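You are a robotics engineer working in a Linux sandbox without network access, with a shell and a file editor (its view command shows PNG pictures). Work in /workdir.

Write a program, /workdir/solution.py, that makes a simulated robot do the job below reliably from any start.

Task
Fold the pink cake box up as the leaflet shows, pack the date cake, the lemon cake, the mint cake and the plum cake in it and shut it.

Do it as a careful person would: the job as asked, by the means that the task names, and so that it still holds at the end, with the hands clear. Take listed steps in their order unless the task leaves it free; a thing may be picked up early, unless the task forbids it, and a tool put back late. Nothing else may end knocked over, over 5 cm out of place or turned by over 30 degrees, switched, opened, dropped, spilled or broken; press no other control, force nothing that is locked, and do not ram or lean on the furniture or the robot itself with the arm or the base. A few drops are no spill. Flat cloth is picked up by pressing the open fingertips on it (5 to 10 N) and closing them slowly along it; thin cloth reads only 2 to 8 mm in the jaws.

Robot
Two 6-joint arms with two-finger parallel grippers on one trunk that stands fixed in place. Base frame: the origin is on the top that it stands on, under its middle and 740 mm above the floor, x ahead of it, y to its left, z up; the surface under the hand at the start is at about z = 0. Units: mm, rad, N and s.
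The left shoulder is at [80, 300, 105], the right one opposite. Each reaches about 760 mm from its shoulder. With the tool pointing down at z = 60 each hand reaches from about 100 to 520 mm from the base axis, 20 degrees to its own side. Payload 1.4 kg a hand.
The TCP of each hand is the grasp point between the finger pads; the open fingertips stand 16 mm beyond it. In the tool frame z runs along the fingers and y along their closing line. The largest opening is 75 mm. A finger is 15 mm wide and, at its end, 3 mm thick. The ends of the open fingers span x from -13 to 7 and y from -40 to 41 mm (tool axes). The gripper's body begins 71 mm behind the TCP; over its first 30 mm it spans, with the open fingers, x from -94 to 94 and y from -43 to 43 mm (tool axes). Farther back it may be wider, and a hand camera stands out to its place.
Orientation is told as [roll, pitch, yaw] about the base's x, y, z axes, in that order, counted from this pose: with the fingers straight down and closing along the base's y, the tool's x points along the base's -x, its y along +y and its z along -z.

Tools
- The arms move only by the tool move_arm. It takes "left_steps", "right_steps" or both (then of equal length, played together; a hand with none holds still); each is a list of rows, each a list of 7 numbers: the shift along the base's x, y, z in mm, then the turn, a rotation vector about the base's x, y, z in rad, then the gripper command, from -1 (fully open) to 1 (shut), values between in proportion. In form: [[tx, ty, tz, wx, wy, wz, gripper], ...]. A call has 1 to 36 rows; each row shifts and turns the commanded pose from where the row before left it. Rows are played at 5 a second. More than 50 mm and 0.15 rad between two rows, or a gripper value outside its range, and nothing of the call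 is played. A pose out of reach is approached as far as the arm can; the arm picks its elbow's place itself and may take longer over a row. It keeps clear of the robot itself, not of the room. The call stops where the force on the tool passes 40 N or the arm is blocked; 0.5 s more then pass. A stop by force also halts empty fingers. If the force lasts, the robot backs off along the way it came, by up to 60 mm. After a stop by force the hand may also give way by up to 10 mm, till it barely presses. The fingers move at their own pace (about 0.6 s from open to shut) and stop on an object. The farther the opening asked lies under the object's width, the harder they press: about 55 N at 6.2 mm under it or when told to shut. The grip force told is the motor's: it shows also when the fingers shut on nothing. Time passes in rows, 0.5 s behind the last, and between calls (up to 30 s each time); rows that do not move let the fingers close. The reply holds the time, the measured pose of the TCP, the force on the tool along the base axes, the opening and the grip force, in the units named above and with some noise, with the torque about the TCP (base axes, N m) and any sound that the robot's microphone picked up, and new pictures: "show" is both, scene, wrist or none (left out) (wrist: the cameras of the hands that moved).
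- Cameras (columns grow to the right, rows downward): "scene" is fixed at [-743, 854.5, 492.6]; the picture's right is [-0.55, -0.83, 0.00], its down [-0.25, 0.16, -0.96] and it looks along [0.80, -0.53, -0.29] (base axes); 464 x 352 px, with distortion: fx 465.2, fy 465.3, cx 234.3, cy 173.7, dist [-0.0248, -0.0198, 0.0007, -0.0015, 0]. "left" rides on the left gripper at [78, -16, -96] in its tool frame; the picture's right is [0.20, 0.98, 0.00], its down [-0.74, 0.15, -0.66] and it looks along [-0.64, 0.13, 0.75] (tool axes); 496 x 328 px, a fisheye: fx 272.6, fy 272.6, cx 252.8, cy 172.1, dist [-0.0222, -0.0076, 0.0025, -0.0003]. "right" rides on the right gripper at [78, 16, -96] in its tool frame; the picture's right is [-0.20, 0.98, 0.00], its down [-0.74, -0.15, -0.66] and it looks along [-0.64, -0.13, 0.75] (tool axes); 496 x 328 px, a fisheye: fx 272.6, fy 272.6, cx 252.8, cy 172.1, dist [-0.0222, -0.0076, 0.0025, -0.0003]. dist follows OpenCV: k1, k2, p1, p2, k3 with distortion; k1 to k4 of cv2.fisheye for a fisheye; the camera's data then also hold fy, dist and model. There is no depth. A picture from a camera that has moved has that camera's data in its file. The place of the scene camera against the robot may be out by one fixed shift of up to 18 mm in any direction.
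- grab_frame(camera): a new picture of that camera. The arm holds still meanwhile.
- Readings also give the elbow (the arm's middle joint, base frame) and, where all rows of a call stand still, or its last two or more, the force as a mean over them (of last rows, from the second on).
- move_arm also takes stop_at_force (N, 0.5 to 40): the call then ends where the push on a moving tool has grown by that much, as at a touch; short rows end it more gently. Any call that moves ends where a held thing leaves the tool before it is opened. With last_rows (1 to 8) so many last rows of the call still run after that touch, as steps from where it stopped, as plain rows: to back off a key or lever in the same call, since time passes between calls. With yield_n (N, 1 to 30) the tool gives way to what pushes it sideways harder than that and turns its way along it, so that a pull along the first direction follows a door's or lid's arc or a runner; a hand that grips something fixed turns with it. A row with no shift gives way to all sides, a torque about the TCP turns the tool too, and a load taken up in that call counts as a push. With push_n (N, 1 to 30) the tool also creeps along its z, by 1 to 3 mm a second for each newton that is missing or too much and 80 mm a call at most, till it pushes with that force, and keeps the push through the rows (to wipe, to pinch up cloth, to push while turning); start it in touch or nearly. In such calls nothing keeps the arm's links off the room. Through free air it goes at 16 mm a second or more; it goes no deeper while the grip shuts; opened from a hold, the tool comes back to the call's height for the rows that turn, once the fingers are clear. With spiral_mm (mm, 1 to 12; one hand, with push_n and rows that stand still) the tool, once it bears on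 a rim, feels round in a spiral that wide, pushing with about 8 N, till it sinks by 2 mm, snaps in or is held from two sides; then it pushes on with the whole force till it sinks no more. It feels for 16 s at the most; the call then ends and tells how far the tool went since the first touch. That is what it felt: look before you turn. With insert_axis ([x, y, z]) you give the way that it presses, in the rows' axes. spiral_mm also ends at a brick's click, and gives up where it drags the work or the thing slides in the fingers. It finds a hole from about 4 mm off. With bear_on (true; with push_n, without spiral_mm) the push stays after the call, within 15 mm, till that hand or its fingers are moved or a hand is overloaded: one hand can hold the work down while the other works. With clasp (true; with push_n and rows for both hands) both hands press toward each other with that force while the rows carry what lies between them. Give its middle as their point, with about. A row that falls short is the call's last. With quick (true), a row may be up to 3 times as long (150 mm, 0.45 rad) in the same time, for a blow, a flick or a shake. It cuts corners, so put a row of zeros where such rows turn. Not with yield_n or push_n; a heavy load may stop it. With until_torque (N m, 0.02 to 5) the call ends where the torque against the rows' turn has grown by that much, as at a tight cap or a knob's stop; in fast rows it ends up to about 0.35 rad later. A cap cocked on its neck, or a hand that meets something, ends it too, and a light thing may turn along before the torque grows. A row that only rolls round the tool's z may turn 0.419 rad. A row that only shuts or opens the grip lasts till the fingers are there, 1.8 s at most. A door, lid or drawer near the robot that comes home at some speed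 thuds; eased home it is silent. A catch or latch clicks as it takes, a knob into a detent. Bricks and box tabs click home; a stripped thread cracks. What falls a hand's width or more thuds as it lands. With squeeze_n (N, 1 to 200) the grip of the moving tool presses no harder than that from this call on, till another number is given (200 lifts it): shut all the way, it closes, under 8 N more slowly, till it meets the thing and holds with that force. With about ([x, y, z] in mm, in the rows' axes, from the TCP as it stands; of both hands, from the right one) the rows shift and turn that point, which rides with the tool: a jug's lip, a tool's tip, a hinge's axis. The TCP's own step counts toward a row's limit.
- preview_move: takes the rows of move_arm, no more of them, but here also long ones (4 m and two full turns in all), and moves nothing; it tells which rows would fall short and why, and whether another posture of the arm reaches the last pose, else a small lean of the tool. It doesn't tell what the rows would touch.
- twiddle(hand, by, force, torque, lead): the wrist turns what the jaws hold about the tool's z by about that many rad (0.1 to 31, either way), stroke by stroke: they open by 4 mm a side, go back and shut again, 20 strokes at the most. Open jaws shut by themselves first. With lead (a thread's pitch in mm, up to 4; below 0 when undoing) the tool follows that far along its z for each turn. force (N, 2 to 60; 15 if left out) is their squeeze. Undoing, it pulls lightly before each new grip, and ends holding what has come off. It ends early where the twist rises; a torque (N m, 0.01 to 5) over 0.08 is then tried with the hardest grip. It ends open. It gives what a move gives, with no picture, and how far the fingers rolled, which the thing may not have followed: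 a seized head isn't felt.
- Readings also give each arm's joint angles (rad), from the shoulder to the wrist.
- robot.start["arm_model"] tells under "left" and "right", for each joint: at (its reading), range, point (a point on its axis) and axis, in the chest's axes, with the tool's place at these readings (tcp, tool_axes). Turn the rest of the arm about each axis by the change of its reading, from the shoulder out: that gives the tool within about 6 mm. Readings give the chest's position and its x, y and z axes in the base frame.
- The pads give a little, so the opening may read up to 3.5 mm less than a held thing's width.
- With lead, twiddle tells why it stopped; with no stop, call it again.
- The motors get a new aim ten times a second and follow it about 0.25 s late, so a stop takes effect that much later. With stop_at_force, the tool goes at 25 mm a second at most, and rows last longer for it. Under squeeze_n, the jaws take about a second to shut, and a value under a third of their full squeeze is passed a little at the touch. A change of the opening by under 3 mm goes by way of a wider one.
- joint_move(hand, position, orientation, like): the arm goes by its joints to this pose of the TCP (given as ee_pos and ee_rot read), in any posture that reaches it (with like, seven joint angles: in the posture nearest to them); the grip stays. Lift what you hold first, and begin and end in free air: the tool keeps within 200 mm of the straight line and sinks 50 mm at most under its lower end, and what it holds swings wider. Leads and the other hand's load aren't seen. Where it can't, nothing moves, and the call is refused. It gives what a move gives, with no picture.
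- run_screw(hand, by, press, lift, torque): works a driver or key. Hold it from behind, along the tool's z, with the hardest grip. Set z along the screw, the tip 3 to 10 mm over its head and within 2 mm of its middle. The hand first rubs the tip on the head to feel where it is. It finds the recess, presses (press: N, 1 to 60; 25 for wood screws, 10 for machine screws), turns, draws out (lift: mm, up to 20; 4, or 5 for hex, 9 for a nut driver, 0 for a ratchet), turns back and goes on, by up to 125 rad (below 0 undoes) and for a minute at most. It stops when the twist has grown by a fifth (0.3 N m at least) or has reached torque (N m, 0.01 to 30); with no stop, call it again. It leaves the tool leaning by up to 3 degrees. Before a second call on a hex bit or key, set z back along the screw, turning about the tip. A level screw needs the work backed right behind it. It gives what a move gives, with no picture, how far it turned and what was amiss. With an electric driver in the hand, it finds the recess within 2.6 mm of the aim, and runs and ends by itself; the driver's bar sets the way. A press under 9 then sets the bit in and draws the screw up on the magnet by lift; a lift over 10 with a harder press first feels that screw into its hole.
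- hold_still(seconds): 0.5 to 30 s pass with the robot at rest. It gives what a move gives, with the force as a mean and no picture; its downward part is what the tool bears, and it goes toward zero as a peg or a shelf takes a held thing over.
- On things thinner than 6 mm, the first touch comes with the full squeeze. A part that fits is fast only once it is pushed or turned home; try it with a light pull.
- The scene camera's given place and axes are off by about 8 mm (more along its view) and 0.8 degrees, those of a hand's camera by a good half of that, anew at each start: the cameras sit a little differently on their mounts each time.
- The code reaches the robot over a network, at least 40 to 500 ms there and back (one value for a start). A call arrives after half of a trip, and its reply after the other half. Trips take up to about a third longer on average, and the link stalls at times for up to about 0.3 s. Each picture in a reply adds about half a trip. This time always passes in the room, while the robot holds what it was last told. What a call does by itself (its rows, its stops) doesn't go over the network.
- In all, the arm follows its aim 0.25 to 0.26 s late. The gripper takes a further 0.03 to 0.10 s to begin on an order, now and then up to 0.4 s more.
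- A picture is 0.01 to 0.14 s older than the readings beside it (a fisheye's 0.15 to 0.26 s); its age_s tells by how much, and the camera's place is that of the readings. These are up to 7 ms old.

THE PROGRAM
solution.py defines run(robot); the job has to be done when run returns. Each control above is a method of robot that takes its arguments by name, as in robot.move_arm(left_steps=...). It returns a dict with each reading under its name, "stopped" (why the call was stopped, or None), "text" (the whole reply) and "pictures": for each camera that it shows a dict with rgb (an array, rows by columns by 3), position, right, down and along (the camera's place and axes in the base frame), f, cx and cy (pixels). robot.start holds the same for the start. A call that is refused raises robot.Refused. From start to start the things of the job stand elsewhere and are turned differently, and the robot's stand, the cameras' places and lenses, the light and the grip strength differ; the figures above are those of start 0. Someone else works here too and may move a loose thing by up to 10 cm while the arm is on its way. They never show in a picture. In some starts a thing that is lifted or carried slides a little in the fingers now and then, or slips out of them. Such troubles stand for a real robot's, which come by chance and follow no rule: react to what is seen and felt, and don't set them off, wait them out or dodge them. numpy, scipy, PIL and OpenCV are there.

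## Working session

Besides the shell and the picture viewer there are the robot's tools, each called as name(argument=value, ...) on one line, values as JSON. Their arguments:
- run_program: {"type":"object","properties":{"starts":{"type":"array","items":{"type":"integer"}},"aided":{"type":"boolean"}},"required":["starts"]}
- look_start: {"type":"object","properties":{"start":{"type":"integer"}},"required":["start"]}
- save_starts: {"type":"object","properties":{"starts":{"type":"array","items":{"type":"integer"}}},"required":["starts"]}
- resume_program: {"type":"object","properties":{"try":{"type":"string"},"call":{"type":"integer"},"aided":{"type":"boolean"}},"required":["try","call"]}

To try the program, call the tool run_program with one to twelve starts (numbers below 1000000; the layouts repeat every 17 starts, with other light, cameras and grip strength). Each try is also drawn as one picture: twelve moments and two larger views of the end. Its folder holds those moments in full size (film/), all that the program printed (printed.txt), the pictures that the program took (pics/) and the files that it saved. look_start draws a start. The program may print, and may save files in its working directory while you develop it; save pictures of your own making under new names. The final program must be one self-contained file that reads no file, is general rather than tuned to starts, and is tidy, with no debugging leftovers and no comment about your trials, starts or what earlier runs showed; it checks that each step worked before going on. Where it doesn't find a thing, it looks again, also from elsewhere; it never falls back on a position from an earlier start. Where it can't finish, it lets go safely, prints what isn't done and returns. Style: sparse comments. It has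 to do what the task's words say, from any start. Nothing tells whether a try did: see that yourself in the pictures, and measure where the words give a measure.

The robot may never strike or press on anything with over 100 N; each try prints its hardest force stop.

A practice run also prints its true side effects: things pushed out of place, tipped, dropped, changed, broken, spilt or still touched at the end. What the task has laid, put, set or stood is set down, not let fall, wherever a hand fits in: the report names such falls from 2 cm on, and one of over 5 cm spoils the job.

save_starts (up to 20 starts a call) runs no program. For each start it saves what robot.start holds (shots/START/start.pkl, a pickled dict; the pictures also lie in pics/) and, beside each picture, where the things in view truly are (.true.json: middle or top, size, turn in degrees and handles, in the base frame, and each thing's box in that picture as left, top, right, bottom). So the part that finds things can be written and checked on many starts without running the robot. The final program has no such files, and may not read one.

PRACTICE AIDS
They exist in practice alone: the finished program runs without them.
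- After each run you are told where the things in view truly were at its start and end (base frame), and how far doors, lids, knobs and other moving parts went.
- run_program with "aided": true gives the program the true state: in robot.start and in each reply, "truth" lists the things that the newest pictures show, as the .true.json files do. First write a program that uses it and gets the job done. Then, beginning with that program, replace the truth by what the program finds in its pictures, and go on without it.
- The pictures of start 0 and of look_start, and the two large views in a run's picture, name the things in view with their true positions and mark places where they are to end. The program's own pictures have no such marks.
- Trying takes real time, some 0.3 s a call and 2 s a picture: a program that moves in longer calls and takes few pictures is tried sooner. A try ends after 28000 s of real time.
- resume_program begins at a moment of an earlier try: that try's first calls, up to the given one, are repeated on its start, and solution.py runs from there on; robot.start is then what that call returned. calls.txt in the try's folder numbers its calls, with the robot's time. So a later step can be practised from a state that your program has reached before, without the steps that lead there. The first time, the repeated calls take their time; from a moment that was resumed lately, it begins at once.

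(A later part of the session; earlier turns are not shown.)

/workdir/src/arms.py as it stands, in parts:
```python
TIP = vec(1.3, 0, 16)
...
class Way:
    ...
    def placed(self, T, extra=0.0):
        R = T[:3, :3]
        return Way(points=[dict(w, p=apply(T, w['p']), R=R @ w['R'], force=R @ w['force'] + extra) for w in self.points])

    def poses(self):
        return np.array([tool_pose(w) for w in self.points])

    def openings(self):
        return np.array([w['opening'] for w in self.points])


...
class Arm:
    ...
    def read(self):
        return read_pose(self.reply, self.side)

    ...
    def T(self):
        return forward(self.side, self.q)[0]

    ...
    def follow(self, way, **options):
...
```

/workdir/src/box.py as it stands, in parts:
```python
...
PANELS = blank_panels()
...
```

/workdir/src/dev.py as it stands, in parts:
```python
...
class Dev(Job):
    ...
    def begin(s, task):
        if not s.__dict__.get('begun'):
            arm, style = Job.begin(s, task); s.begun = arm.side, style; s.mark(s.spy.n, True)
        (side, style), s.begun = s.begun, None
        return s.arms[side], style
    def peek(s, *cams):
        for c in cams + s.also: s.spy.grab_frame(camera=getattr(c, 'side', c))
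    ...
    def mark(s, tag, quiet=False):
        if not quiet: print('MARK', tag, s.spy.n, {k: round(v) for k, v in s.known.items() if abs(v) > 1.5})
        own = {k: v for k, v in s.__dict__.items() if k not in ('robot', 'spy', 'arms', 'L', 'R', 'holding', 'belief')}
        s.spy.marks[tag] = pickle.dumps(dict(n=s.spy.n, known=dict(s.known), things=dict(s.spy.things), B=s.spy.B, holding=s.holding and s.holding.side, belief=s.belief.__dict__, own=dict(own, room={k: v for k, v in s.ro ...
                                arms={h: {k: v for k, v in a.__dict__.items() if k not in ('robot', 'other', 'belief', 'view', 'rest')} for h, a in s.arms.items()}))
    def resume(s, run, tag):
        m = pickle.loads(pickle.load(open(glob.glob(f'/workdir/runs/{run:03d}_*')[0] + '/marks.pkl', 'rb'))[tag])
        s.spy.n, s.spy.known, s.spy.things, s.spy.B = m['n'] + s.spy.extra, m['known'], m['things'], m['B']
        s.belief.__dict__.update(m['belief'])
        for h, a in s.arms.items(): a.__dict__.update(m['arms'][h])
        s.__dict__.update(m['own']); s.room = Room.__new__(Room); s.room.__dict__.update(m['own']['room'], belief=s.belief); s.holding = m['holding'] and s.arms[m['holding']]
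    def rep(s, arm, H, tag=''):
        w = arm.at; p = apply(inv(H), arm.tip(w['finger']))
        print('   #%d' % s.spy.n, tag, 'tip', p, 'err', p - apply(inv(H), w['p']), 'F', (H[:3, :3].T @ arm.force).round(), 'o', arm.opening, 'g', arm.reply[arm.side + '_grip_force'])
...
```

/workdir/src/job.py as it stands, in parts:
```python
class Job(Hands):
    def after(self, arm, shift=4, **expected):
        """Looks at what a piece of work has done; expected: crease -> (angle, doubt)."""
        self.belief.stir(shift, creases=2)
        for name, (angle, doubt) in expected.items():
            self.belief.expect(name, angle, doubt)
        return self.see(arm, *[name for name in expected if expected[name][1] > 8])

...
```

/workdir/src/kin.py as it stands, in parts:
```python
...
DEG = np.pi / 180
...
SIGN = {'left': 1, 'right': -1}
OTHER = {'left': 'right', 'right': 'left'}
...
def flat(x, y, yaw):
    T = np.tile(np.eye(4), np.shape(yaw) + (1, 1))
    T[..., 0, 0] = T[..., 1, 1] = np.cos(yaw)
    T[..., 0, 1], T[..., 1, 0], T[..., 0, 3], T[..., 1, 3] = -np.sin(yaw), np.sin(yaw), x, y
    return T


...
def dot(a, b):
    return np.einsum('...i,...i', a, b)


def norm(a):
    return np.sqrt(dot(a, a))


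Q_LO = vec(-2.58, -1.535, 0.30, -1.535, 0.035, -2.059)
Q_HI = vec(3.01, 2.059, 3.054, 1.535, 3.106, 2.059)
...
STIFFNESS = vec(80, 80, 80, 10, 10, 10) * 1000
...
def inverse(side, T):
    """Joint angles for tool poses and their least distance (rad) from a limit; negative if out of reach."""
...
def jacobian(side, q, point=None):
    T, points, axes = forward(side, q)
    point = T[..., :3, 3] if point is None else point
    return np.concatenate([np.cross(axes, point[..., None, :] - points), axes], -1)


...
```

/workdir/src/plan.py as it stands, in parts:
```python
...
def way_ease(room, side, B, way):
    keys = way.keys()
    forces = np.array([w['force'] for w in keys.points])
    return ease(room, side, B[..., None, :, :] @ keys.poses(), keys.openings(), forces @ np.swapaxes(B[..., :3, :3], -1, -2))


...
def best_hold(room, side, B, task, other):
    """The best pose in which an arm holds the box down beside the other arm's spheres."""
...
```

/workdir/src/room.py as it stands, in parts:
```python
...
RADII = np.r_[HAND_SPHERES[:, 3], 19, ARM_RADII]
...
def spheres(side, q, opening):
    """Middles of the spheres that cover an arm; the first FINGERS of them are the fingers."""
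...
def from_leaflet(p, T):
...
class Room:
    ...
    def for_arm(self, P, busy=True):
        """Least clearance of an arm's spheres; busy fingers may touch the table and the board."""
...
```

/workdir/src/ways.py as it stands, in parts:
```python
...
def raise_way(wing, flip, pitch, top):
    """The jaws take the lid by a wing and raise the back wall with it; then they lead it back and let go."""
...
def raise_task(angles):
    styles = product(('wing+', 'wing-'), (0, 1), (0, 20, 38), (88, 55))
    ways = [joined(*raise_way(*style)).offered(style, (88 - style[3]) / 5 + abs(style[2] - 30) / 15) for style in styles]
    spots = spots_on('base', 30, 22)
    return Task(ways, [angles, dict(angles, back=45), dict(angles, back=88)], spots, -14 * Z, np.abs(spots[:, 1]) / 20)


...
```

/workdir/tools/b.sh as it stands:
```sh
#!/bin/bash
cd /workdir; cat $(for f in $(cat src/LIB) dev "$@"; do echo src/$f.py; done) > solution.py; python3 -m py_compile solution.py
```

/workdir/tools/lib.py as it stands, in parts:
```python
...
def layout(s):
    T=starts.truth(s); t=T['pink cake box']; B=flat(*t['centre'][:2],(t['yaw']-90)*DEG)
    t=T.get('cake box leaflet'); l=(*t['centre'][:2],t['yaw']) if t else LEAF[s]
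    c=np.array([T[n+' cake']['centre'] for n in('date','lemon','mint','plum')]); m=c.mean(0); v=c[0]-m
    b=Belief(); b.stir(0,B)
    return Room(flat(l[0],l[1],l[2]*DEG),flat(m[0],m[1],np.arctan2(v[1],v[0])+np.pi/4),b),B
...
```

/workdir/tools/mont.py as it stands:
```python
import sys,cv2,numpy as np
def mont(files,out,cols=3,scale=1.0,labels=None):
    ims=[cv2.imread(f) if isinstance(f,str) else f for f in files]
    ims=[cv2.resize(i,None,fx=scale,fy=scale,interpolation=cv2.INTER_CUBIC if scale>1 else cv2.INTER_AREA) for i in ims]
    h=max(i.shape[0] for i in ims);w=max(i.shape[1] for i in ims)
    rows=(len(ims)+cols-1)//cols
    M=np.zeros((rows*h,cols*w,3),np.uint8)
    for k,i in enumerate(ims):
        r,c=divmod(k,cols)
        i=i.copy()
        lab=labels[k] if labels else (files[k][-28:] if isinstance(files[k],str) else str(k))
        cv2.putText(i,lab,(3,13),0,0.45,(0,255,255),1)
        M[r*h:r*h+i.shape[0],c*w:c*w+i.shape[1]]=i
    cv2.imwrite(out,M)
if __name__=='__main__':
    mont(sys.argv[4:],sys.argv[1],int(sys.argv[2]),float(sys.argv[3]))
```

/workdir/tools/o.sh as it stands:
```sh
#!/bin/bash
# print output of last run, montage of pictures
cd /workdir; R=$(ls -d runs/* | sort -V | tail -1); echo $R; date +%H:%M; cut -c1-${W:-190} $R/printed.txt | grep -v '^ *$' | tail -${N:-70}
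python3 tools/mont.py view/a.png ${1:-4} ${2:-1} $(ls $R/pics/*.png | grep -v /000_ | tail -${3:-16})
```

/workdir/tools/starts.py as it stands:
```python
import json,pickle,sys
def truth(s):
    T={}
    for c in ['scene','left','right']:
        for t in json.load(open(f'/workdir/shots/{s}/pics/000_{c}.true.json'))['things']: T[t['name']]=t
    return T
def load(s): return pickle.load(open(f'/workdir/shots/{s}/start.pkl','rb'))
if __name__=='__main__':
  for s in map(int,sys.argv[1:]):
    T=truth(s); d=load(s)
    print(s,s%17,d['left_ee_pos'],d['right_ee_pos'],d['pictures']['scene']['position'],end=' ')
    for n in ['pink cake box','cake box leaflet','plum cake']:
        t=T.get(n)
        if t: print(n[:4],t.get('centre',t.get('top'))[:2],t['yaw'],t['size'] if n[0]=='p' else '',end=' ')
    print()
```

View /workdir/runs/098_start1/film.png

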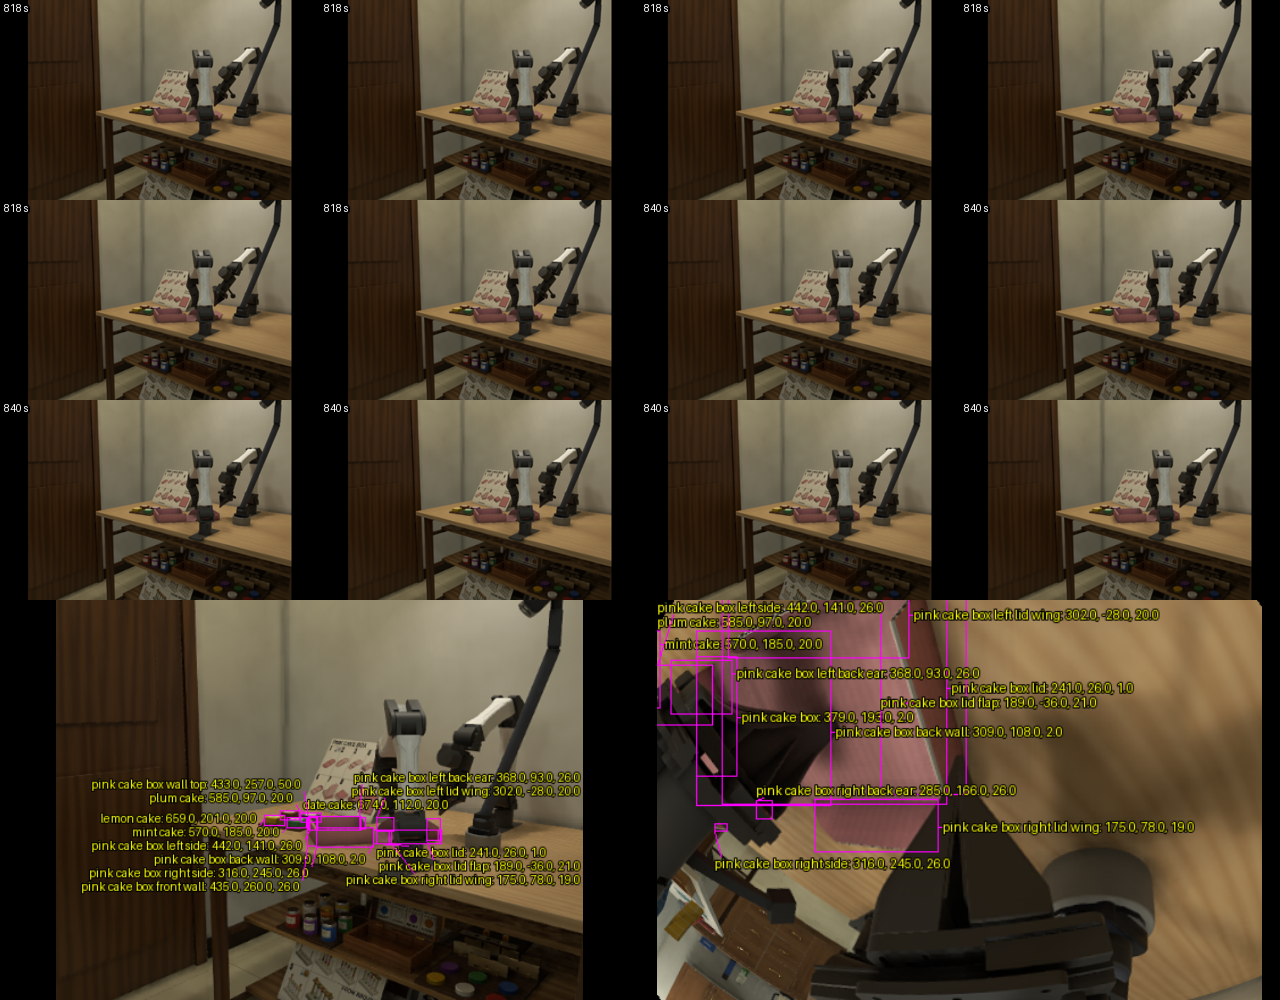

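```bash
cd /workdir && cat src/plan.py src/room.py
```

```text
class Task:
    """A piece of work on the box: ways for the working hand to choose from, and spots where the other may hold it down."""

    def __init__(self, ways, states, spots=None, press=(0, 0, -12), spot_costs=0.0):
        self.ways, self.states, self.spots, self.press, self.spot_costs = ways, states, spots, vec(*press), spot_costs
        self.points = np.unique(np.vstack([rim_points(angles) for angles in states]), axis=0)


def ease(room, side, T, openings, forces):
    """How well (mm) an arm gets through rows of poses while it exerts the forces; its spheres, as they stand and as commanded."""
    q, reach = inverse(side, T)
    margin, P = 200 * reach.min(-1), np.zeros(T.shape[:-2] + (2, len(RADII), 3))
    ok = margin > 0
    if ok.any():
        q, T = q[ok], T[ok]
        tips = T[..., :3, 3] + T[..., :3, :3] @ TIP
        J = jacobian(side, q, tips)[..., :3]
        bend = dot(J, np.broadcast_to(forces, ok.shape + tips.shape[1:])[ok][..., None, :]) / STIFFNESS
        real, commanded = spheres(side, q, openings), spheres(side, q + (1 + UNREAD_GIVE) * bend - room.belief.offsets(side), openings)
        P[ok] = np.stack([real, commanded], -3)
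        spare = np.minimum(q + bend - Q_LO, Q_HI - q - bend).min(-1)
        margin[ok] = np.min([200 * reach[ok], 200 * spare + 15, 300 * (0.44 - np.hypot(bend[..., 1:4].sum(-1), bend[..., 4])),
                             3 * (98 - norm((J * bend[..., None]).sum(-2))), room.for_arm(real), (from_body(commanded[..., :-10, :]) - RADII[:-10]).min(-1) - 3,
                             np.where(tips[..., 2] < 10, 25 - room.beyond(tips, room.table), np.inf)], (0, -1))
    return margin, P


def way_ease(room, side, B, way):
    keys = way.keys()
    forces = np.array([w['force'] for w in keys.points])
    return ease(room, side, B[..., None, :, :] @ keys.poses(), keys.openings(), forces @ np.swapaxes(B[..., :3, :3], -1, -2))


def pointing(side, p, tilt, sway=0, roll=0):
    """Tool poses with the fingertip at points p, tilted away from the arm's foot and swayed sideways (degrees)."""
    out = p - FOOT[side]
    R = rot(-tilt * DEG * Y) @ rot(sway * DEG * X) @ rot(roll * DEG * Z) @ DOWN
    T = flat(p[..., 0], p[..., 1], np.arctan2(out[..., 1], out[..., 0])) @ pose(-R @ TIP, R)
    T[..., 2, 3] += p[..., 2]
    return T


HOLDS = [(tilt, sway, roll) for tilt in (14, 27, 38, 0, -12) for sway in (0, 20, -20) for roll in (0, 80, -80)]
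ENOUGH = 25.0


def best_hold(room, side, B, task, other):
    """The best pose in which an arm holds the box down beside the other arm's spheres."""
    T = np.concatenate([pointing(side, apply(B, task.spots), *hold) for hold in HOLDS])
    above = pose(60 * Z) @ T
    margin, P = ease(room, side, np.stack([T, above], 1), 0, vec(B[:3, :3] @ task.press, 0 * Z))
    ok = margin > 0
    if not ok.any():
        return margin.max(), None
    T, P, lifted, margin = T[ok], P[ok, 0], P[ok, 1, 0], margin[ok]
    margin = np.min([margin, between_arms(P[:, None], other).min((-1, -2)), between_arms(lifted, other[0, 0])], 0)
    local = apply(inv(B), P[:, 0])
    for angles in task.states:
        margin = np.minimum(margin, (from_panels(local, angles, raised_panels(angles)) - RADII).min(-1) + 8)
    awkward = np.concatenate([np.full(len(task.spots), ((tilt - 10) / 10) ** 2 + abs(sway) / 7 + abs(roll) / 50) + task.spot_costs
                              for tilt, sway, roll in HOLDS])[ok]
    best = np.argmax(np.minimum(margin, ENOUGH) - awkward)
    return margin[best], T[best]


def options(room, B, task):
    """For each place of the box, the scores of all (side, way) pairs."""
    clear = room.for_box(B, task.points) + 8
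    scores = np.full((len(B), 2, len(task.ways)), -np.inf)
    for i, side in enumerate(SIGN):
        limit = clear
        if task.spots is not None:
            far = norm((apply(B, task.spots) - FOOT[OTHER[side]])[..., :2])
            limit = np.minimum(clear, np.minimum(610 - far, far - 140).max(-1))
        ok = limit > 0
        for k, way in enumerate(task.ways):
            scores[ok, i, k] = np.minimum(np.minimum(way_ease(room, side, B[ok], way)[0], limit[ok]), ENOUGH) - way.cost
    return scores


class Plan:
    def __init__(self, score=-np.inf, B=None, side=None, way=None, hold=None):
        self.score, self.B, self.side, self.way, self.hold = score, B, side, way, hold


def plan_at(room, B, task, scores=None, floor=-10.0, tries=8):
    scores = options(room, B[None], task)[0] if scores is None else scores
    best = Plan()
    for index in np.argsort(-scores, None)[:tries]:
        score, side, way = scores.flat[index], list(SIGN)[index // len(task.ways)], task.ways[index % len(task.ways)]
        if score <= max(best.score, floor, -way.cost):
            continue
        hold = None
        if task.spots is not None:
            margin, hold = best_hold(room, OTHER[side], B, task, way_ease(room, side, B[None], way)[1][0])
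            score = min(score, margin - way.cost) if margin > 0 else -np.inf
        if score > best.score:
            best = Plan(score, B, side, way, hold)
    return best


def places_near(B, rng, turning, n=6000):
    """Other places for the box, the nearest first, and the effort to get there."""
    shift = rng.normal(size=(n, 3)) * (1, 1, 0.006 * turning) * rng.uniform(15, 130, (n, 1))
    effort = norm(shift[:, :2]) + 200 * np.abs(shift[:, 2])
    shift, pivot = shift[np.argsort(effort)], pose(-80 * X)
    return B @ pivot @ flat(*shift.T) @ inv(pivot), np.sort(effort)


def plan_elsewhere(room, B, task, rng, angles):
    places, effort = places_near(B, rng, max(angles['side+'], angles['side-']) > 55)
    ok = room.for_box(places, task.points) > 0
    places, toll = places[ok], effort[ok] / 25
    best, worth = Plan(), -np.inf
    for i in range(0, len(places), 120):
        if worth > ENOUGH - 3 - toll[i]:
            break
        scores = options(room, places[i:i + 120], task)
        hopes = scores.max((1, 2)) - toll[i:i + 120]
        for k in np.argsort(-hopes)[:5]:
            if hopes[k] > worth and plan_slide(room, B, places[i + k], angles).way:
                plan = plan_at(room, places[i + k], task, scores[k], worth + toll[i + k], 3)
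                if plan.score - toll[i + k] > worth:
                    best, worth = plan, plan.score - toll[i + k]
    return best


def slide_path(B0, B1, spot):
    a, b, turn = apply(B0, spot), apply(B1, spot), wrap(heading(B1) - heading(B0))
    s = np.linspace(0, 1, int(norm(b - a) / 25 + abs(turn) / 0.12) + 2)
    return flat(*(a + s[:, None] * (b - a)).T[:2], heading(B0) + s * turn) @ pose(-spot * (1, 1, 0))


DRAG = 10.0


def drag_holds(B, side, angles):
    """Tool poses in the box's frame from which it can be slid: jaws on a raised side, or else fingertips on a flat panel."""
    grips = [pose(crease(name, along)[:3, 3] + 27 * Z, crease(name)[:3, :3] @ lean(t, flip, pitch)) @ pose(-TIP)
             for name in ('side+', 'side-') if angles[name] > 55
             for along, (t, pitch), flip in product((0, -35, 35), ((4, 0), (4, -20), (4, 20), (4, -38)), (0, 1))]
    if grips:
        return np.array(grips), True
    spots = apply(B, [(x, y, CARD) for x in (40, 0, -40, -180, -216, -255) for y in (0, 35, -35)])
    return inv(B) @ np.concatenate([pointing(side, spots, tilt) for tilt in (14, 27, 0)]), False


def plan_slide(room, B0, B1, angles):
    """An arm and its way to slide the box from one place to another."""
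    path, best = slide_path(B0, B1, -40 * X), Plan()
    clear = room.for_box(path, rim_points(angles))
    if clear.min() < min(clear[0], 4) - 2:
        return best
    for side in SIGN:
        local, gripped = drag_holds(path[len(path) // 2], side, angles)
        T = np.concatenate([path @ local[:, None], pose(60 * Z) @ path[[0, -1]] @ local[:, None]], 1)
        margin, P = ease(room, side, T, 50, -DRAG * Z * (not gripped))
        others = [name for name in raised_panels(angles) if not (gripped and ('side' in name or 'ear' in name and angles[name] < 20))]
        margin = np.minimum(margin, (from_panels(apply(inv(B0), P[:, 0, 0]), angles, others) - RADII).min(-1) + 4)
        scores = np.minimum(margin, ENOUGH) - 10 * (1 + local[:, 2, 2])
        k = scores.argmax()
        if margin[k] > 3 and scores[k] > best.score:
            tips = T[k, :-2, :3, 3] + T[k, :-2, :3, :3] @ TIP
            way = Way(T[k, 0, :3, :3], 50).to(tips[0] + 60 * Z).to(tips[0] + 15 * Z)
            if gripped:
                way.to(tips[0], speed=10).to(opening=12).to(opening=3, shut=True).to().to()
                for tip, R in zip(tips, T[k, :, :3, :3]):
                    way.to(tip + 2 * Z, R=R, speed=12)
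                way.to(tips[-1]).to().to(opening=50, shut=False).to()
            else:
                pull = 0.6 * DRAG * unit(tips[-1] - tips[0])
                way.to(tips[0], -DRAG * Z, speed=6)
                for tip, R in zip(tips[1:], T[k, 1:, :3, :3]):
                    way.to(tip, pull - DRAG * Z, R=R, speed=12)
                way.to(force=pull - DRAG * Z).to(force=-DRAG * Z).to()
            best = Plan(scores[k], B1, side, way.to(tips[-1] + 60 * Z, speed=30))
    return best


def find_route(clearance, start, goal, rng):
    """Postures that lead from start to goal in straight joint moves, as clear of things as can be."""
    def judge(routes):
        s = np.linspace(0, 1, 11)[:, None]
        q = routes[:, :-1, None] + s * (routes[:, 1:, None] - routes[:, :-1, None])
        q = q.reshape(len(routes), -1, 6)
        away = [norm((q - end) * JOINT_SWEEP) for end in (start, goal)]
        need = np.minimum(np.minimum(ends[0] + 0.12 * away[0], ends[1] + 0.12 * away[1]) - 3, ENOUGH)
        return np.maximum(need - clearance(q), 0).max(-1), norm(np.diff(routes, axis=1) * JOINT_SWEEP).sum(-1)

    ends = clearance(np.array([start, goal]))
    best = np.linspace(start, goal, 5)
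    lack = judge(best[None])[0][0]
    if lack <= 0:
        return [goal], 0
    for spread in 0.25, 0.6, 0.9, 0.4, 0.25, 0.15, 0.08, 0.05:
        noise = rng.normal(size=(70, 5, 6)) * rng.uniform(0, 1, (70, 5, 1)) + rng.normal(size=(70, 1, 6))
        noise[0] = noise[:, 0] = noise[:, -1] = 0
        routes = best + noise * spread * rng.uniform(0.2, 1, (70, 1, 1)) * (0.5, 0.8, 0.8, 0.8, 0.4, 0.5)
        routes[:, 1:-1] = np.clip(routes[:, 1:-1], ROUTE_LO, ROUTE_HI)
        lacks, lengths = judge(routes)
        k = np.argmin(60 * lacks + lengths)
        best, lack = routes[k], lacks[k]
    return list(best[1:]), lack


JOINT_SWEEP = vec(350, 350, 350, 220, 160, 70)
ROUTE_LO, ROUTE_HI = vec(-2.4, -0.9, 0.55, -0.6, 0.6, -2.0), vec(2.4, 1.6, 2.9, 1.5, 2.55, 2.0)


# Spheres that cover the hand (x, y, z, radius in the tool's frame; last column: which finger it rides on)
HAND_SPHERES = np.array(
    [(x, f * y, z, r, f) for f in (1, -1) for x, y, z, r in (
        (0, 2, 11, 5), (-7, 3, -1, 11), (-4, 6, -20, 11), (-28, 5, -22, 12), (-4, 9, -44, 14), (-54, 10, -51, 19))]
    + [(x, y, -80, 26, 0) for x in (-12, -72) for y in (-22, 22)]
    + [(-44, 0, -125, 38, 0), (20, 0, -108, 12, 0), (48, 0, -102, 14, 0)], float)
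ARM_RADII = vec(34, 34, 36, 49, 42, 32, 32, 42, 42, 43)
RADII = np.r_[HAND_SPHERES[:, 3], 19, ARM_RADII]
FINGERS = 12


def hand_spheres(T, opening, sign=0):
    local = np.vstack([HAND_SPHERES, (78, -16 * sign, -96, 0, 0)])
    local = local[:, :3] + Y * local[:, 4:] * np.asarray(opening, float)[..., None, None] / 2
    return local @ np.swapaxes(T[..., :3, :3], -1, -2) + T[..., None, :3, 3]


def spheres(side, q, opening):
    """Middles of the spheres that cover an arm; the first FINGERS of them are the fingers."""
    T, points, axes = forward(side, q)
    _, shoulder, elbow, wrist, hand, _ = np.moveaxis(points, -2, 0)
    fore = (wrist - elbow) / np.hypot(FORE, FORE_RISE)
    knee = elbow + 60 * fore + 45 * np.cross(fore, axes[..., 1, :])
    links = ([shoulder + s * (elbow - shoulder) for s in (0.3, 0.52, 0.74, 1)] + [knee + s * (wrist - knee) for s in (0, 0.35, 0.65, 1)]
             + [hand, hand + 68 * SIGN[side] * axes[..., 4, :]])
    return np.concatenate([hand_spheres(T, opening, SIGN[side]), np.stack(links, -2)], -2)


def from_segment(p, a, b):
    s = np.clip(dot(p - a, b - a) / dot(b - a, b - a), 0, 1)
    return norm(p - a - s[..., None] * (b - a))


def from_block(p, low, high):
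    d = np.maximum(low - p, p - high)
    return norm(np.maximum(d, 0)) + np.minimum(d.max(-1), 0)


def from_stand(p):
    """Distance from the mast and the arms' feet."""
    parts = [from_segment(p, vec(0, 0, 0), vec(0, 0, 45)) - 46, from_segment(p, vec(0, 0, 60), vec(-230, 0, 700)) - 26]
    return np.min(parts + [from_segment(p, foot * (1, 1, 0), foot) - 46 for foot in FOOT.values()], 0)


STAND_BALLS = np.vstack([np.linspace((0, 0, 0, 46), (0, 0, 40, 40), 3), np.linspace((0, 0, 60, 26), (-115, 0, 380, 26), 10)]
                        + [np.linspace((*foot[:2], 0, 55), (*foot, 50), 3) for foot in FOOT.values()])


def from_body(p):
    """Distance from the zone round the stand that the robot keeps its hands out of."""
    p = np.stack([p[..., 0], np.abs(p[..., 1]), p[..., 2]], -1)
    return np.min([from_segment(p, vec(0, 0, 0), vec(0, 0, 45)) - 54, from_segment(p, vec(0, 0, 60), vec(-230, 0, 700)) - 36,
                   from_segment(p, vec(60, 300, 0), vec(60, 300, 100)) - 71, from_block(p, vec(-140, 195, 0), vec(94, 405, 43)) - 8], 0)


LEAFLET = vec(210, 96.5, 265)
RIDGE = 48.0


def from_leaflet(p, T):
    x, y, z = np.moveaxis(apply(inv(T), p), -1, 0)
    section, ridge = np.stack([y, z], -1), vec(RIDGE, LEAFLET[2] + 15)
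    d = np.minimum(*(from_segment(section, vec(s * LEAFLET[1], 0), ridge) for s in (1, -1)))
    d = np.where(z < np.interp(y, [-LEAFLET[1], RIDGE, LEAFLET[1]], [0, ridge[1], 0]), -d, d)
    d = np.stack([d, np.abs(x) - LEAFLET[0]], -1)
    return norm(np.maximum(d, 0)) + np.minimum(d.max(-1), 0)


def from_panels(p, angles, names):
    """Distance of points in the box's frame from the named panels."""
    frames = panel_frames(angles)
    d = np.full(p.shape[:-1], np.inf)
    for name in names:
        outline = np.array(PANELS[name][3])
        d = np.minimum(d, from_block(apply(inv(frames[name]), p), vec(*outline.min(0), 0), vec(*outline.max(0), CARD)))
    return d


def between_arms(a, b):
    return (norm(a[..., :, None, :] - b[..., None, :, :]) - RADII[:, None] - RADII).min((-1, -2))


BOARD = vec(85, 85, 31)
CORNERS = np.array([(1, 1, 0), (-1, 1, 0), (-1, -1, 0), (1, -1, 0)], float)


class Room:
    """What stands on the table. The table itself is taken to reach only as far as things stand on it."""

    def __init__(self, leaflet, board, belief):
        self.leaflet, self.board, self.belief, blank = leaflet, board, belief, belief.box(belief.x)[0]
        feet = [foot + 55 * CORNERS for foot in (*FOOT.values(), 0 * X)]
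        ground = np.vstack([apply(leaflet, CORNERS * LEAFLET), apply(board, CORNERS * BOARD), *feet])
        self.table, self.air = (ConvexHull(np.r_[ground, apply(blank, CORNERS * size)][:, :2]).equations for size in (130, 230))

    @staticmethod
    def beyond(p, edges):
        return (p[..., :2] @ edges[:, :2].T + edges[:, 2]).max(-1)

    def from_board(self, p):
        return from_block(apply(inv(self.board), p), -BOARD, BOARD)

    def for_arm(self, P, busy=True):
        """Least clearance of an arm's spheres; busy fingers may touch the table and the board."""
        d = np.minimum(from_leaflet(P, self.leaflet) - 8, 55 - self.beyond(P, self.air))
        d[..., :-10] = np.minimum(d[..., :-10], from_body(P[..., :-10, :]))
        d[..., -7:] = np.minimum(d[..., -7:], from_stand(P[..., -7:, :]))
        low = np.minimum(P[..., 2], self.from_board(P))
        if busy:
            low[..., :FINGERS] = np.inf
        return (np.minimum(d, low) - RADII).min(-1)

    def for_box(self, B, points):
        """Least clearance of the box; flat card slides under the stand and may overhang a little."""
        p = apply(B, points)
        d = np.minimum(np.minimum(from_leaflet(p, self.leaflet) - 4, self.from_board(p)), 70 - self.beyond(p, self.table))
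        return np.minimum(d, np.where(points[:, 2] > 5, from_stand(p), np.inf)).min(-1)
```

```bash
cd /workdir && cat > src/t1.py <<'EOF'

def main(d):
    d.resume(98, 'tuck')
    arm, style = d.begin(raise_task(d.angles))
    there, back = raise_way(*style)
    arm.follow(there.placed(d.B), squeeze_n=28)
    d.rep(arm, d.B)
    d.robot.hold_still(seconds=5)
    d.peek(arm, 'scene')
    arm.follow(back.placed(d.B))
    d.after(arm, back=(30, 20), lid=(0, 5))
    d.peek('scene')
    d.mark('back')
EOF
tools/b.sh t1
```

```text
(no output)
```

resume_program(try="098_start1", call=293, aided=true)

```text
start 1: the program ran to its end; ended at 932 s after 11 calls; force stops 0; side effects: cake box is still touched; cake box left side is still touched; picture: runs/099_start1/film.png
truly, at the start (base frame, mm): pink cake box middle [316.0, 192.0, 2.0], turned 103.0 degrees; date cake middle [674.0, 112.0, 20.0], turned 104.0 degrees; pink cake box inside top [314.0, 192.0, 3.0], turned 103.0 degrees; lemon cake middle [659.0, 201.0, 20.0], turned 100.0 degrees; mint cake middle [570.0, 185.0, 20.0], turned 104.0 degrees; plum cake middle [585.0, 97.0, 20.0], turned 92.0 degrees; pink cake box right front ear middle [402.0, 320.0, 2.0], turned to -0.0 degrees (shut 90.0, open 0.0); pink cake box front wall middle [424.0, 217.0, 2.0], turned to -0.0 degrees (shut 90.0, open 0.0); pink cake box wall top middle [451.0, 223.0, 2.0], turned to -0.0 degrees (shut 90.0, open 0.0); pink cake box inner wall middle [477.0, 230.0, 2.0], turned to 0.0 degrees (shut 90.0, open 0.0); pink cake box right side middle [292.0, 295.0, 2.0], turned to 0.0 degrees (shut 90.0, open 0.0); pink cake box left front ear middle [449.0, 115.0, 2.0], turned to -0.0 degrees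 (shut 90.0, open 0.0); pink cake box right back ear middle [185.0, 270.0, 2.0], turned to 0.0 degrees (shut 90.0, open 0.0); pink cake box left side middle [340.0, 89.0, 2.0], turned to 0.0 degrees (shut 90.0, open 0.0); cake box leaflet middle [601.0, -169.0, 133.0], turned 166.0 degrees; pink cake box back wall middle [208.0, 167.0, 2.0], turned to -0.0 degrees (shut 90.0, open 0.0)
truly, at the end (base frame, mm): pink cake box middle [381.0, 96.0, 2.0], turned 124.0 degrees; date cake middle [674.0, 112.0, 20.0], turned 104.0 degrees; pink cake box inside top [380.0, 95.0, 3.0], turned 124.0 degrees; lemon cake middle [659.0, 201.0, 20.0], turned 100.0 degrees; mint cake middle [570.0, 185.0, 20.0], turned 104.0 degrees; plum cake middle [585.0, 97.0, 20.0], turned 92.0 degrees; pink cake box inner wall middle [448.0, 140.0, 26.0], turned to 91.8 degrees (shut 90.0, open 0.0); pink cake box left side middle [427.0, 28.0, 26.0], turned to 89.0 degrees (shut 90.0, open 0.0); pink cake box front wall middle [454.0, 144.0, 26.0], turned to 89.4 degrees (shut 90.0, open 0.0); pink cake box wall top middle [451.0, 142.0, 50.0], turned to 87.4 degrees (shut 90.0, open 0.0); pink cake box right lid wing middle [152.0, 44.0, 19.0], turned to 68.4 degrees (shut 90.0, open 0.0); pink cake box right front ear middle [422.0, 186.0, 26.0], turned to 89.6 degrees (shut 90.0, open 0.0); pink cake box right back ear middle [284.0, 97.0, 26.0], turned to 95.0 degrees (shut 90.0, open 0.0); pink cake box right side middle [336.0, 164.0, 26.0], turned to 89.0 degrees (shut 90.0, open 0.0); pink cake box left back ear middle [342.0, 3.0, 26.0], turned to 87.1 degrees (shut 90.0, open 0.0); pink cake box back wall middle [289.0, 34.0, 2.0], turned to 0.0 degrees (shut 90.0, open 0.0)
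truly, parts that move: pink cake box right front ear turns from 90 (shut) to 0 (open) degrees: -0 at the start, -0 to 89.6 on the way, 89.6 at the end; pink cake box front wall turns from 90 (shut) to 0 (open) degrees: -0 at the start, -0 to 89.4 on the way, 89.4 at the end; pink cake box wall top turns from 90 (shut) to 0 (open) degrees: -0 at the start, -0 to 87.4 on the way, 87.4 at the end; pink cake box inner wall turns from 90 (shut) to 0 (open) degrees: 0 at the start, 0 to 91.8 on the way, 91.8 at the end; pink cake box right side turns from 90 (shut) to 0 (open) degrees: 0 at the start, 0 to 89 on the way, 89 at the end; pink cake box left front ear turns from 90 (shut) to 0 (open) degrees: -0 at the start, -0 to -0 on the way, -0 at the end; pink cake box right back ear turns from 90 (shut) to 0 (open) degrees: 0 at the start, 0 to 95.1 on the way, 95 at the end; pink cake box left side turns from 90 (shut) to 0 (open) degrees: 0 at the start, 0 to 89 on the way, 89 at the end
```

```bash
cd /workdir && N=40 W=220 tools/o.sh 3 0.8 6
```

```text
runs/099_start1
04:10
slide (379,94,33) left None 25 
   #297 see l 0.79 h0.3 (381,96,34) d(-5,1,-0.7) bear+ 95(+6~5)
plan (376,94,33) left wing+ 0 20 55 0 hold [ 33.9 -25.7   3. ] [ 0.2  0.2 -1. ]
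   #301 left hand out of reach, approached as far as the arm can: row 8 (row 8: the arm would meet the other arm; short by 11.0 mm and 0.052 rad)
   #302 left hand out of reach, approached as far as the arm can: row 1 (row 1: the arm would meet the other arm; short by 27.0 mm and 0.122 rad)
   #303 left hand out of reach, approached as far as the arm can: row 1 (row 1: the arm would meet the other arm; short by 26.0 mm and 0.122 rad)
   #304 left hand out of reach, approached as far as the arm can: row 1 (row 1: the arm would meet the other arm; short by 26.0 mm and 0.122 rad)
Traceback (most recent call last):
  File "solution.py", line 1720, in run
    try: main(d)
         ~~~~^^^
  File "solution.py", line 1727, in main
    arm, style = d.begin(raise_task(d.angles))
                 ~~~~~~~^^^^^^^^^^^^^^^^^^^^^^
  File "solution.py", line 1676, in begin
    arm, style = Job.begin(s, task); s.begun = arm.side, style; s.mark(s.spy.n, True)
                 ~~~~~~~~~^^^^^^^^^
  File "solution.py", line 1499, in begin
    self.approach(arm, way)
    ~~~~~~~~~~~~~^^^^^^^^^^
  File "solution.py", line 1412, in approach
    self.travel(arm, q, 0 if w['shut'] else w['opening'])
    ~~~~~~~~~~~^^^^^^^^^^^^^^^^^^^^^^^^^^^^^^^^^^^^^^^^^^
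  File "solution.py", line 1406, in travel
    raise Trouble(f'the {arm.side} arm finds no free route')
<run_path>.Trouble: the left arm finds no free route
```

View /workdir/view/a.png

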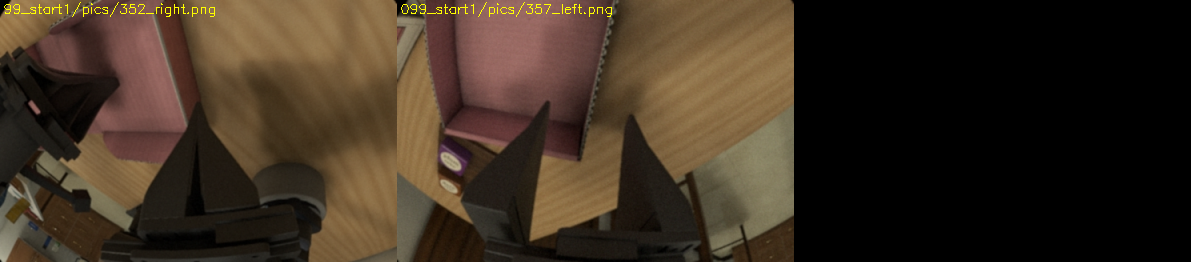

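```bash
cd /workdir && cat tools/lib.py && sed -n 60,170p src/kin.py
```

```text
import sys,pickle,glob,json,os
sys.path.insert(0,'/workdir/tools')
from mont import mont
import starts
for _f in open('/workdir/src/LIB').read().split(): exec(compile(open(f'/workdir/src/{_f}.py').read(),_f+'.py','exec'))
np.set_printoptions(precision=2,suppress=True,linewidth=170)
def rundir(n=None):
    if isinstance(n,tuple): return '/workdir/runs/%03d_start%d'%n
    return sorted(glob.glob('/workdir/runs/*' if n is None else f'/workdir/runs/{int(n):03d}_*'),key=lambda s:int(os.path.basename(s).split('_')[0]))[-1]
def log(n=None): return pickle.load(open(rundir(n)+'/log.pkl','rb'))
def bgr(a): return np.ascontiguousarray(a[...,::-1])
LEAF={6:(560,-160,175),13:(330,-560,125),15:(600,-160,175)}
def layout(s):
    T=starts.truth(s); t=T['pink cake box']; B=flat(*t['centre'][:2],(t['yaw']-90)*DEG)
    t=T.get('cake box leaflet'); l=(*t['centre'][:2],t['yaw']) if t else LEAF[s]
    c=np.array([T[n+' cake']['centre'] for n in('date','lemon','mint','plum')]); m=c.mean(0); v=c[0]-m
    b=Belief(); b.stir(0,B)
    return Room(flat(l[0],l[1],l[2]*DEG),flat(m[0],m[1],np.arctan2(v[1],v[0])+np.pi/4),b),B
ALL=[0,1,2,20,4,5,6,7,8,9,10,11,12,13,14,15,16]
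def xyh(B): return '(%d,%d,%d)'%(B[0,3],B[1,3],heading(B)/DEG)

def frame(z, y):
    z = unit(z)
    y = unit(y - z * np.dot(y, z))
    return np.column_stack([np.cross(y, z), y, z])


def blend(A, B, s):
    R = rot(s * rotvec(B[:3, :3] @ A[:3, :3].T)) @ A[:3, :3]
    return pose(A[:3, 3] + s * (B[:3, 3] - A[:3, 3]), R)


def flat(x, y, yaw):
    T = np.tile(np.eye(4), np.shape(yaw) + (1, 1))
    T[..., 0, 0] = T[..., 1, 1] = np.cos(yaw)
    T[..., 0, 1], T[..., 1, 0], T[..., 0, 3], T[..., 1, 3] = -np.sin(yaw), np.sin(yaw), x, y
    return T


def heading(T):
    return np.arctan2(T[..., 1, 0], T[..., 0, 0])


def dot(a, b):
    return np.einsum('...i,...i', a, b)


def norm(a):
    return np.sqrt(dot(a, a))


Q_LO = vec(-2.58, -1.535, 0.30, -1.535, 0.035, -2.059)
Q_HI = vec(3.01, 2.059, 3.054, 1.535, 3.106, 2.059)
UPPER, FORE, FORE_RISE, WRIST, HAND, HAND_OFFSET = 264.0, 245.0, 60.0, 74.0, 166.3, 44.0
FOOT = {side: vec(60, 300 * s, 105) for side, s in SIGN.items()}
STIFFNESS = vec(80, 80, 80, 10, 10, 10) * 1000
UNREAD_GIVE = 0.115
FRICTION_LAG = vec(0.4, 0.65, 0.65, 0.45, 0.5, 0.45) * DEG


def forward(side, q):
    """Tool poses, joint points and joint axes for any array of joint angles."""
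    s = SIGN[side]
    q = np.moveaxis(np.asarray(q, float), -1, 0)[..., None]
    out = np.cos(q[0]) * X - s * np.sin(q[0]) * Y
    across = np.cos(q[0]) * Y + s * np.sin(q[0]) * X

    def link(angle):
        return np.sin(angle) * out + np.cos(angle) * Z

    fore, last = q[1] + q[2], q[1] + q[2] + q[3]
    shoulder = FOOT[side] + 20 * out
    elbow = shoulder + UPPER * link(q[1])
    wrist = elbow + FORE * link(fore) + FORE_RISE * link(fore - np.pi / 2)
    hand = wrist + WRIST * link(last)
    up = link(last - np.pi / 2)
    z = np.sin(q[4]) * link(last) - s * np.cos(q[4]) * across
    level = s * np.cos(q[4]) * link(last) + np.sin(q[4]) * across
    x = -np.cos(q[5]) * up - s * np.sin(q[5]) * level
    y = np.cos(q[5]) * level - s * np.sin(q[5]) * up
    T = np.zeros(z.shape[:-1] + (4, 4))
    T[..., :3, :] = np.stack([x, y, z, hand + HAND * z + HAND_OFFSET * x], -1)
    T[..., 3, 3] = 1
    return (T, np.stack([shoulder - 20 * out, shoulder, elbow, wrist, hand, hand], -2),
            np.stack([0 * z - s * Z, across, across, across, s * up, -s * z], -2))


def inverse(side, T):
    """Joint angles for tool poses and their least distance (rad) from a limit; negative if out of reach."""
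    s = SIGN[side]
    x, y, z, p = np.moveaxis(T[..., :3, :], -1, 0)
    hand = p - HAND * z - HAND_OFFSET * x - FOOT[side]
    az = np.arctan2(hand[..., 1], hand[..., 0])
    cos, sin = np.cos(az)[..., None], np.sin(az)[..., None]
    out, across = cos * X + sin * Y, cos * Y - sin * X
    pitch = np.pi / 2 - np.arctan2(dot(z, out), -z[..., 2])
    swing = np.arcsin(np.clip(dot(z, across), -1, 1))
    up = out * np.sin(pitch)[..., None] + Z * np.cos(pitch)[..., None]
    roll = np.arctan2(dot(y, up), -dot(x, up))
    r, h = dot(hand, out) - 20 - WRIST * np.cos(pitch), hand[..., 2] + WRIST * np.sin(pitch)
    fore, d = np.hypot(FORE, FORE_RISE), np.hypot(r, h)
    bend = np.arccos(np.clip((d * d - UPPER ** 2 - fore ** 2) / (2 * UPPER * fore), -1, 1))
    q2 = np.arctan2(r, h) - np.arctan2(fore * np.sin(bend), UPPER + fore * np.cos(bend))
    q3 = bend + np.arctan2(FORE_RISE, FORE)
    q = np.stack([-s * az, q2, q3, pitch - q2 - q3 + np.pi / 2, np.pi / 2 + s * swing, -s * roll], -1)
    return q, np.minimum(np.minimum(q - Q_LO, Q_HI - q).min(-1), (UPPER + fore - 1 - d) / 50)


def jacobian(side, q, point=None):
    T, points, axes = forward(side, q)
    point = T[..., :3, 3] if point is None else point
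    return np.concatenate([np.cross(axes, point[..., None, :] - points), axes], -1)


def read_pose(reply, side):
    return pose(reply[side + '_ee_pos'], Rotation.from_euler('xyz', reply[side + '_ee_rot']).as_matrix() @ DOWN)


def sag(side, q):
    """How far the hand's weight bends the joints beyond their readings."""
    return jacobian(side, q, apply(forward(side, q)[0], vec(-40, 0, -125)))[:, 2] * -14 * UNREAD_GIVE / STIFFNESS


def climb(score, start, spread, rounds=9, tries=400, keep=12):
    """Random search that narrows round by round; score takes rows of values and the width of the search (1 at first)."""
    rng, pool = np.random.default_rng(0), np.atleast_2d(start)
    for width in 0.62 ** np.arange(rounds):
        pool = np.vstack([pool, rng.choice(pool, tries) + rng.normal(size=(tries, pool.shape[1])) * spread * width])
        scores = score(pool, width)
        pool = pool[np.argsort(-scores)[:keep]]
    return pool[0], scores.max()
```

```bash
cd /workdir && cat >> tools/lib.py <<'EOF'

def why(room, side, B, way):
    """the limiting terms of ease for one way"""
    keys=way.keys(); T=B@keys.poses(); op=keys.openings(); F=np.array([w['force'] for w in keys.points])@B[:3,:3].T
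    q,reach=inverse(side,T); tips=T[:,:3,3]+T[:,:3,:3]@TIP; J=jacobian(side,q,tips)[...,:3]; bend=dot(J,F[:,None])/STIFFNESS
    P=spheres(side,q,op); lim=np.minimum(q-Q_LO,Q_HI-q)
    return dict(reach=round(200*reach.min()),joint=int(lim.min(0).argmin()),jl=round(200*lim.min()),leaf=round((from_leaflet(P,room.leaflet)-8-RADII).min()),room=round(room.for_arm(P).min()),defl=round(3*(98-norm((J*bend[...,None]).sum(-2))).min()))
TRAY=dict({n:0 for n in PANELS},**{n:90 for n in('side+','side-','fear+','fear-','bear+','bear-','front','top','inner')})
FLAPPED=dict(TRAY,**{'wing+':75,'wing-':75,'tuck':88})
EOF
cat > /tmp/a.py <<'EOF'
exec(open('/workdir/tools/lib.py').read())
room,B=layout(1); B=flat(379,193,50*DEG)
task=raise_task(FLAPPED)
for side in SIGN:
    for w in task.ways:
        m,P=way_ease(room,side,B[None],w)
        print(side,w.style,why(room,side,B,w), best_hold(room,OTHER[side],B,task,P[0])[0].round() if m[0]>0 else '')
EOF
python3 /tmp/a.py
```

```text
left ('wing+', 0, 0, 88) {'reach': -76, 'joint': 3, 'jl': -76, 'leaf': 175, 'room': 18, 'defl': 294} 
left ('wing+', 0, 0, 55) {'reach': 16, 'joint': 3, 'jl': 16, 'leaf': 175, 'room': 62, 'defl': 294} -8.0
left ('wing+', 0, 20, 88) {'reach': -37, 'joint': 3, 'jl': -37, 'leaf': 179, 'room': 59, 'defl': 294} 
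left ('wing+', 0, 20, 55) {'reach': -2, 'joint': 5, 'jl': -2, 'leaf': 179, 'room': 57, 'defl': 294} 
left ('wing+', 0, 38, 88) {'reach': -63, 'joint': 5, 'jl': -63, 'leaf': 184, 'room': 43, 'defl': 294} 
left ('wing+', 0, 38, 55) {'reach': -63, 'joint': 5, 'jl': -63, 'leaf': 184, 'room': 43, 'defl': 294} 
left ('wing+', 1, 0, 88) {'reach': -161, 'joint': 5, 'jl': -161, 'leaf': 182, 'room': 57, 'defl': 294} 
left ('wing+', 1, 0, 55) {'reach': -4, 'joint': 3, 'jl': -4, 'leaf': 182, 'room': 56, 'defl': 294} 
left ('wing+', 1, 20, 88) {'reach': -84, 'joint': 5, 'jl': -84, 'leaf': 189, 'room': 35, 'defl': 294} 
left ('wing+', 1, 20, 55) {'reach': 30, 'joint': 3, 'jl': 30, 'leaf': 188, 'room': 35, 'defl': 294} -8.0
left ('wing+', 1, 38, 88) {'reach': -23, 'joint': 3, 'jl': -23, 'leaf': 192, 'room': 11, 'defl': 294} 
left ('wing+', 1, 38, 55) {'reach': 7, 'joint': 3, 'jl': 7, 'leaf': 191, 'room': 11, 'defl': 294} -8.0
left ('wing-', 0, 0, 88) {'reach': -160, 'joint': 3, 'jl': -160, 'leaf': 39, 'room': -9, 'defl': 294} 
left ('wing-', 0, 0, 55) {'reach': -5, 'joint': 3, 'jl': -5, 'leaf': 39, 'room': 39, 'defl': 294} 
left ('wing-', 0, 20, 88) {'reach': -84, 'joint': 3, 'jl': -84, 'leaf': 23, 'room': 23, 'defl': 294} 
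left ('wing-', 0, 20, 55) {'reach': 7, 'joint': 3, 'jl': 7, 'leaf': 23, 'room': 23, 'defl': 294} -11.0
left ('wing-', 0, 38, 88) {'reach': -41, 'joint': 3, 'jl': -41, 'leaf': 32, 'room': 32, 'defl': 294} 
left ('wing-', 0, 38, 55) {'reach': -38, 'joint': 3, 'jl': -38, 'leaf': 32, 'room': 32, 'defl': 294} 
left ('wing-', 1, 0, 88) {'reach': -200, 'joint': 3, 'jl': -200, 'leaf': 28, 'room': 28, 'defl': 294} 
left ('wing-', 1, 0, 55) {'reach': -15, 'joint': 3, 'jl': -15, 'leaf': 28, 'room': 28, 'defl': 294} 
left ('wing-', 1, 20, 88) {'reach': -101, 'joint': 3, 'jl': -101, 'leaf': 32, 'room': 32, 'defl': 294} 
left ('wing-', 1, 20, 55) {'reach': 0, 'joint': 3, 'jl': 0, 'leaf': 35, 'room': 35, 'defl': 294} -27.0
left ('wing-', 1, 38, 88) {'reach': -51, 'joint': 3, 'jl': -51, 'leaf': 36, 'room': 26, 'defl': 294} 
left ('wing-', 1, 38, 55) {'reach': -51, 'joint': 3, 'jl': -51, 'leaf': 35, 'room': 26, 'defl': 294} 
right ('wing+', 0, 0, 88) {'reach': -1009, 'joint': 3, 'jl': -229, 'leaf': 157, 'room': 3, 'defl': 294} 
right ('wing+', 0, 0, 55) {'reach': -642, 'joint': 3, 'jl': -164, 'leaf': 168, 'room': 61, 'defl': 294} 
right ('wing+', 0, 20, 88) {'reach': -953, 'joint': 3, 'jl': -182, 'leaf': 157, 'room': 46, 'defl': 294} 
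right ('wing+', 0, 20, 55) {'reach': -482, 'joint': 3, 'jl': -118, 'leaf': 174, 'room': 46, 'defl': 294} 
right ('wing+', 0, 38, 88) {'reach': -835, 'joint': 3, 'jl': -139, 'leaf': 164, 'room': 21, 'defl': 294} 
right ('wing+', 0, 38, 55) {'reach': -281, 'joint': 3, 'jl': -77, 'leaf': 182, 'room': 21, 'defl': 294} 
right ('wing+', 1, 0, 88) {'reach': -956, 'joint': 3, 'jl': -253, 'leaf': 161, 'room': 17, 'defl': 294} 
right ('wing+', 1, 0, 55) {'reach': -484, 'joint': 3, 'jl': -187, 'leaf': 177, 'room': 70, 'defl': 294} 
right ('wing+', 1, 20, 88) {'reach': -821, 'joint': 3, 'jl': -204, 'leaf': 166, 'room': 35, 'defl': 294} 
right ('wing+', 1, 20, 55) {'reach': -257, 'joint': 5, 'jl': -163, 'leaf': 187, 'room': 35, 'defl': 294} 
right ('wing+', 1, 38, 88) {'reach': -637, 'joint': 5, 'jl': -176, 'leaf': 173, 'room': 11, 'defl': 294} 
right ('wing+', 1, 38, 55) {'reach': -150, 'joint': 5, 'jl': -150, 'leaf': 198, 'room': 11, 'defl': 294} 
right ('wing-', 0, 0, 88) {'reach': -946, 'joint': 3, 'jl': -231, 'leaf': 50, 'room': 4, 'defl': 294} 
right ('wing-', 0, 0, 55) {'reach': -574, 'joint': 3, 'jl': -167, 'leaf': 50, 'room': 50, 'defl': 294} 
right ('wing-', 0, 20, 88) {'reach': -891, 'joint': 3, 'jl': -185, 'leaf': 51, 'room': 51, 'defl': 294} 
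right ('wing-', 0, 20, 55) {'reach': -411, 'joint': 3, 'jl': -123, 'leaf': 51, 'room': 51, 'defl': 294} 
right ('wing-', 0, 38, 88) {'reach': -773, 'joint': 3, 'jl': -143, 'leaf': 54, 'room': 43, 'defl': 294} 
right ('wing-', 0, 38, 55) {'reach': -206, 'joint': 3, 'jl': -82, 'leaf': 54, 'room': 43, 'defl': 294} 
right ('wing-', 1, 0, 88) {'reach': -891, 'joint': 3, 'jl': -255, 'leaf': 60, 'room': 19, 'defl': 294} 
right ('wing-', 1, 0, 55) {'reach': -411, 'joint': 5, 'jl': -215, 'leaf': 60, 'room': 60, 'defl': 294} 
right ('wing-', 1, 20, 88) {'reach': -755, 'joint': 5, 'jl': -216, 'leaf': 68, 'room': 50, 'defl': 294} 
right ('wing-', 1, 20, 55) {'reach': -215, 'joint': 5, 'jl': -215, 'leaf': 69, 'room': 50, 'defl': 294} 
right ('wing-', 1, 38, 88) {'reach': -569, 'joint': 5, 'jl': -215, 'leaf': 74, 'room': 5, 'defl': 294} 
right ('wing-', 1, 38, 55) {'reach': -214, 'joint': 5, 'jl': -214, 'leaf': 74, 'room': 5, 'defl': 294} 
```

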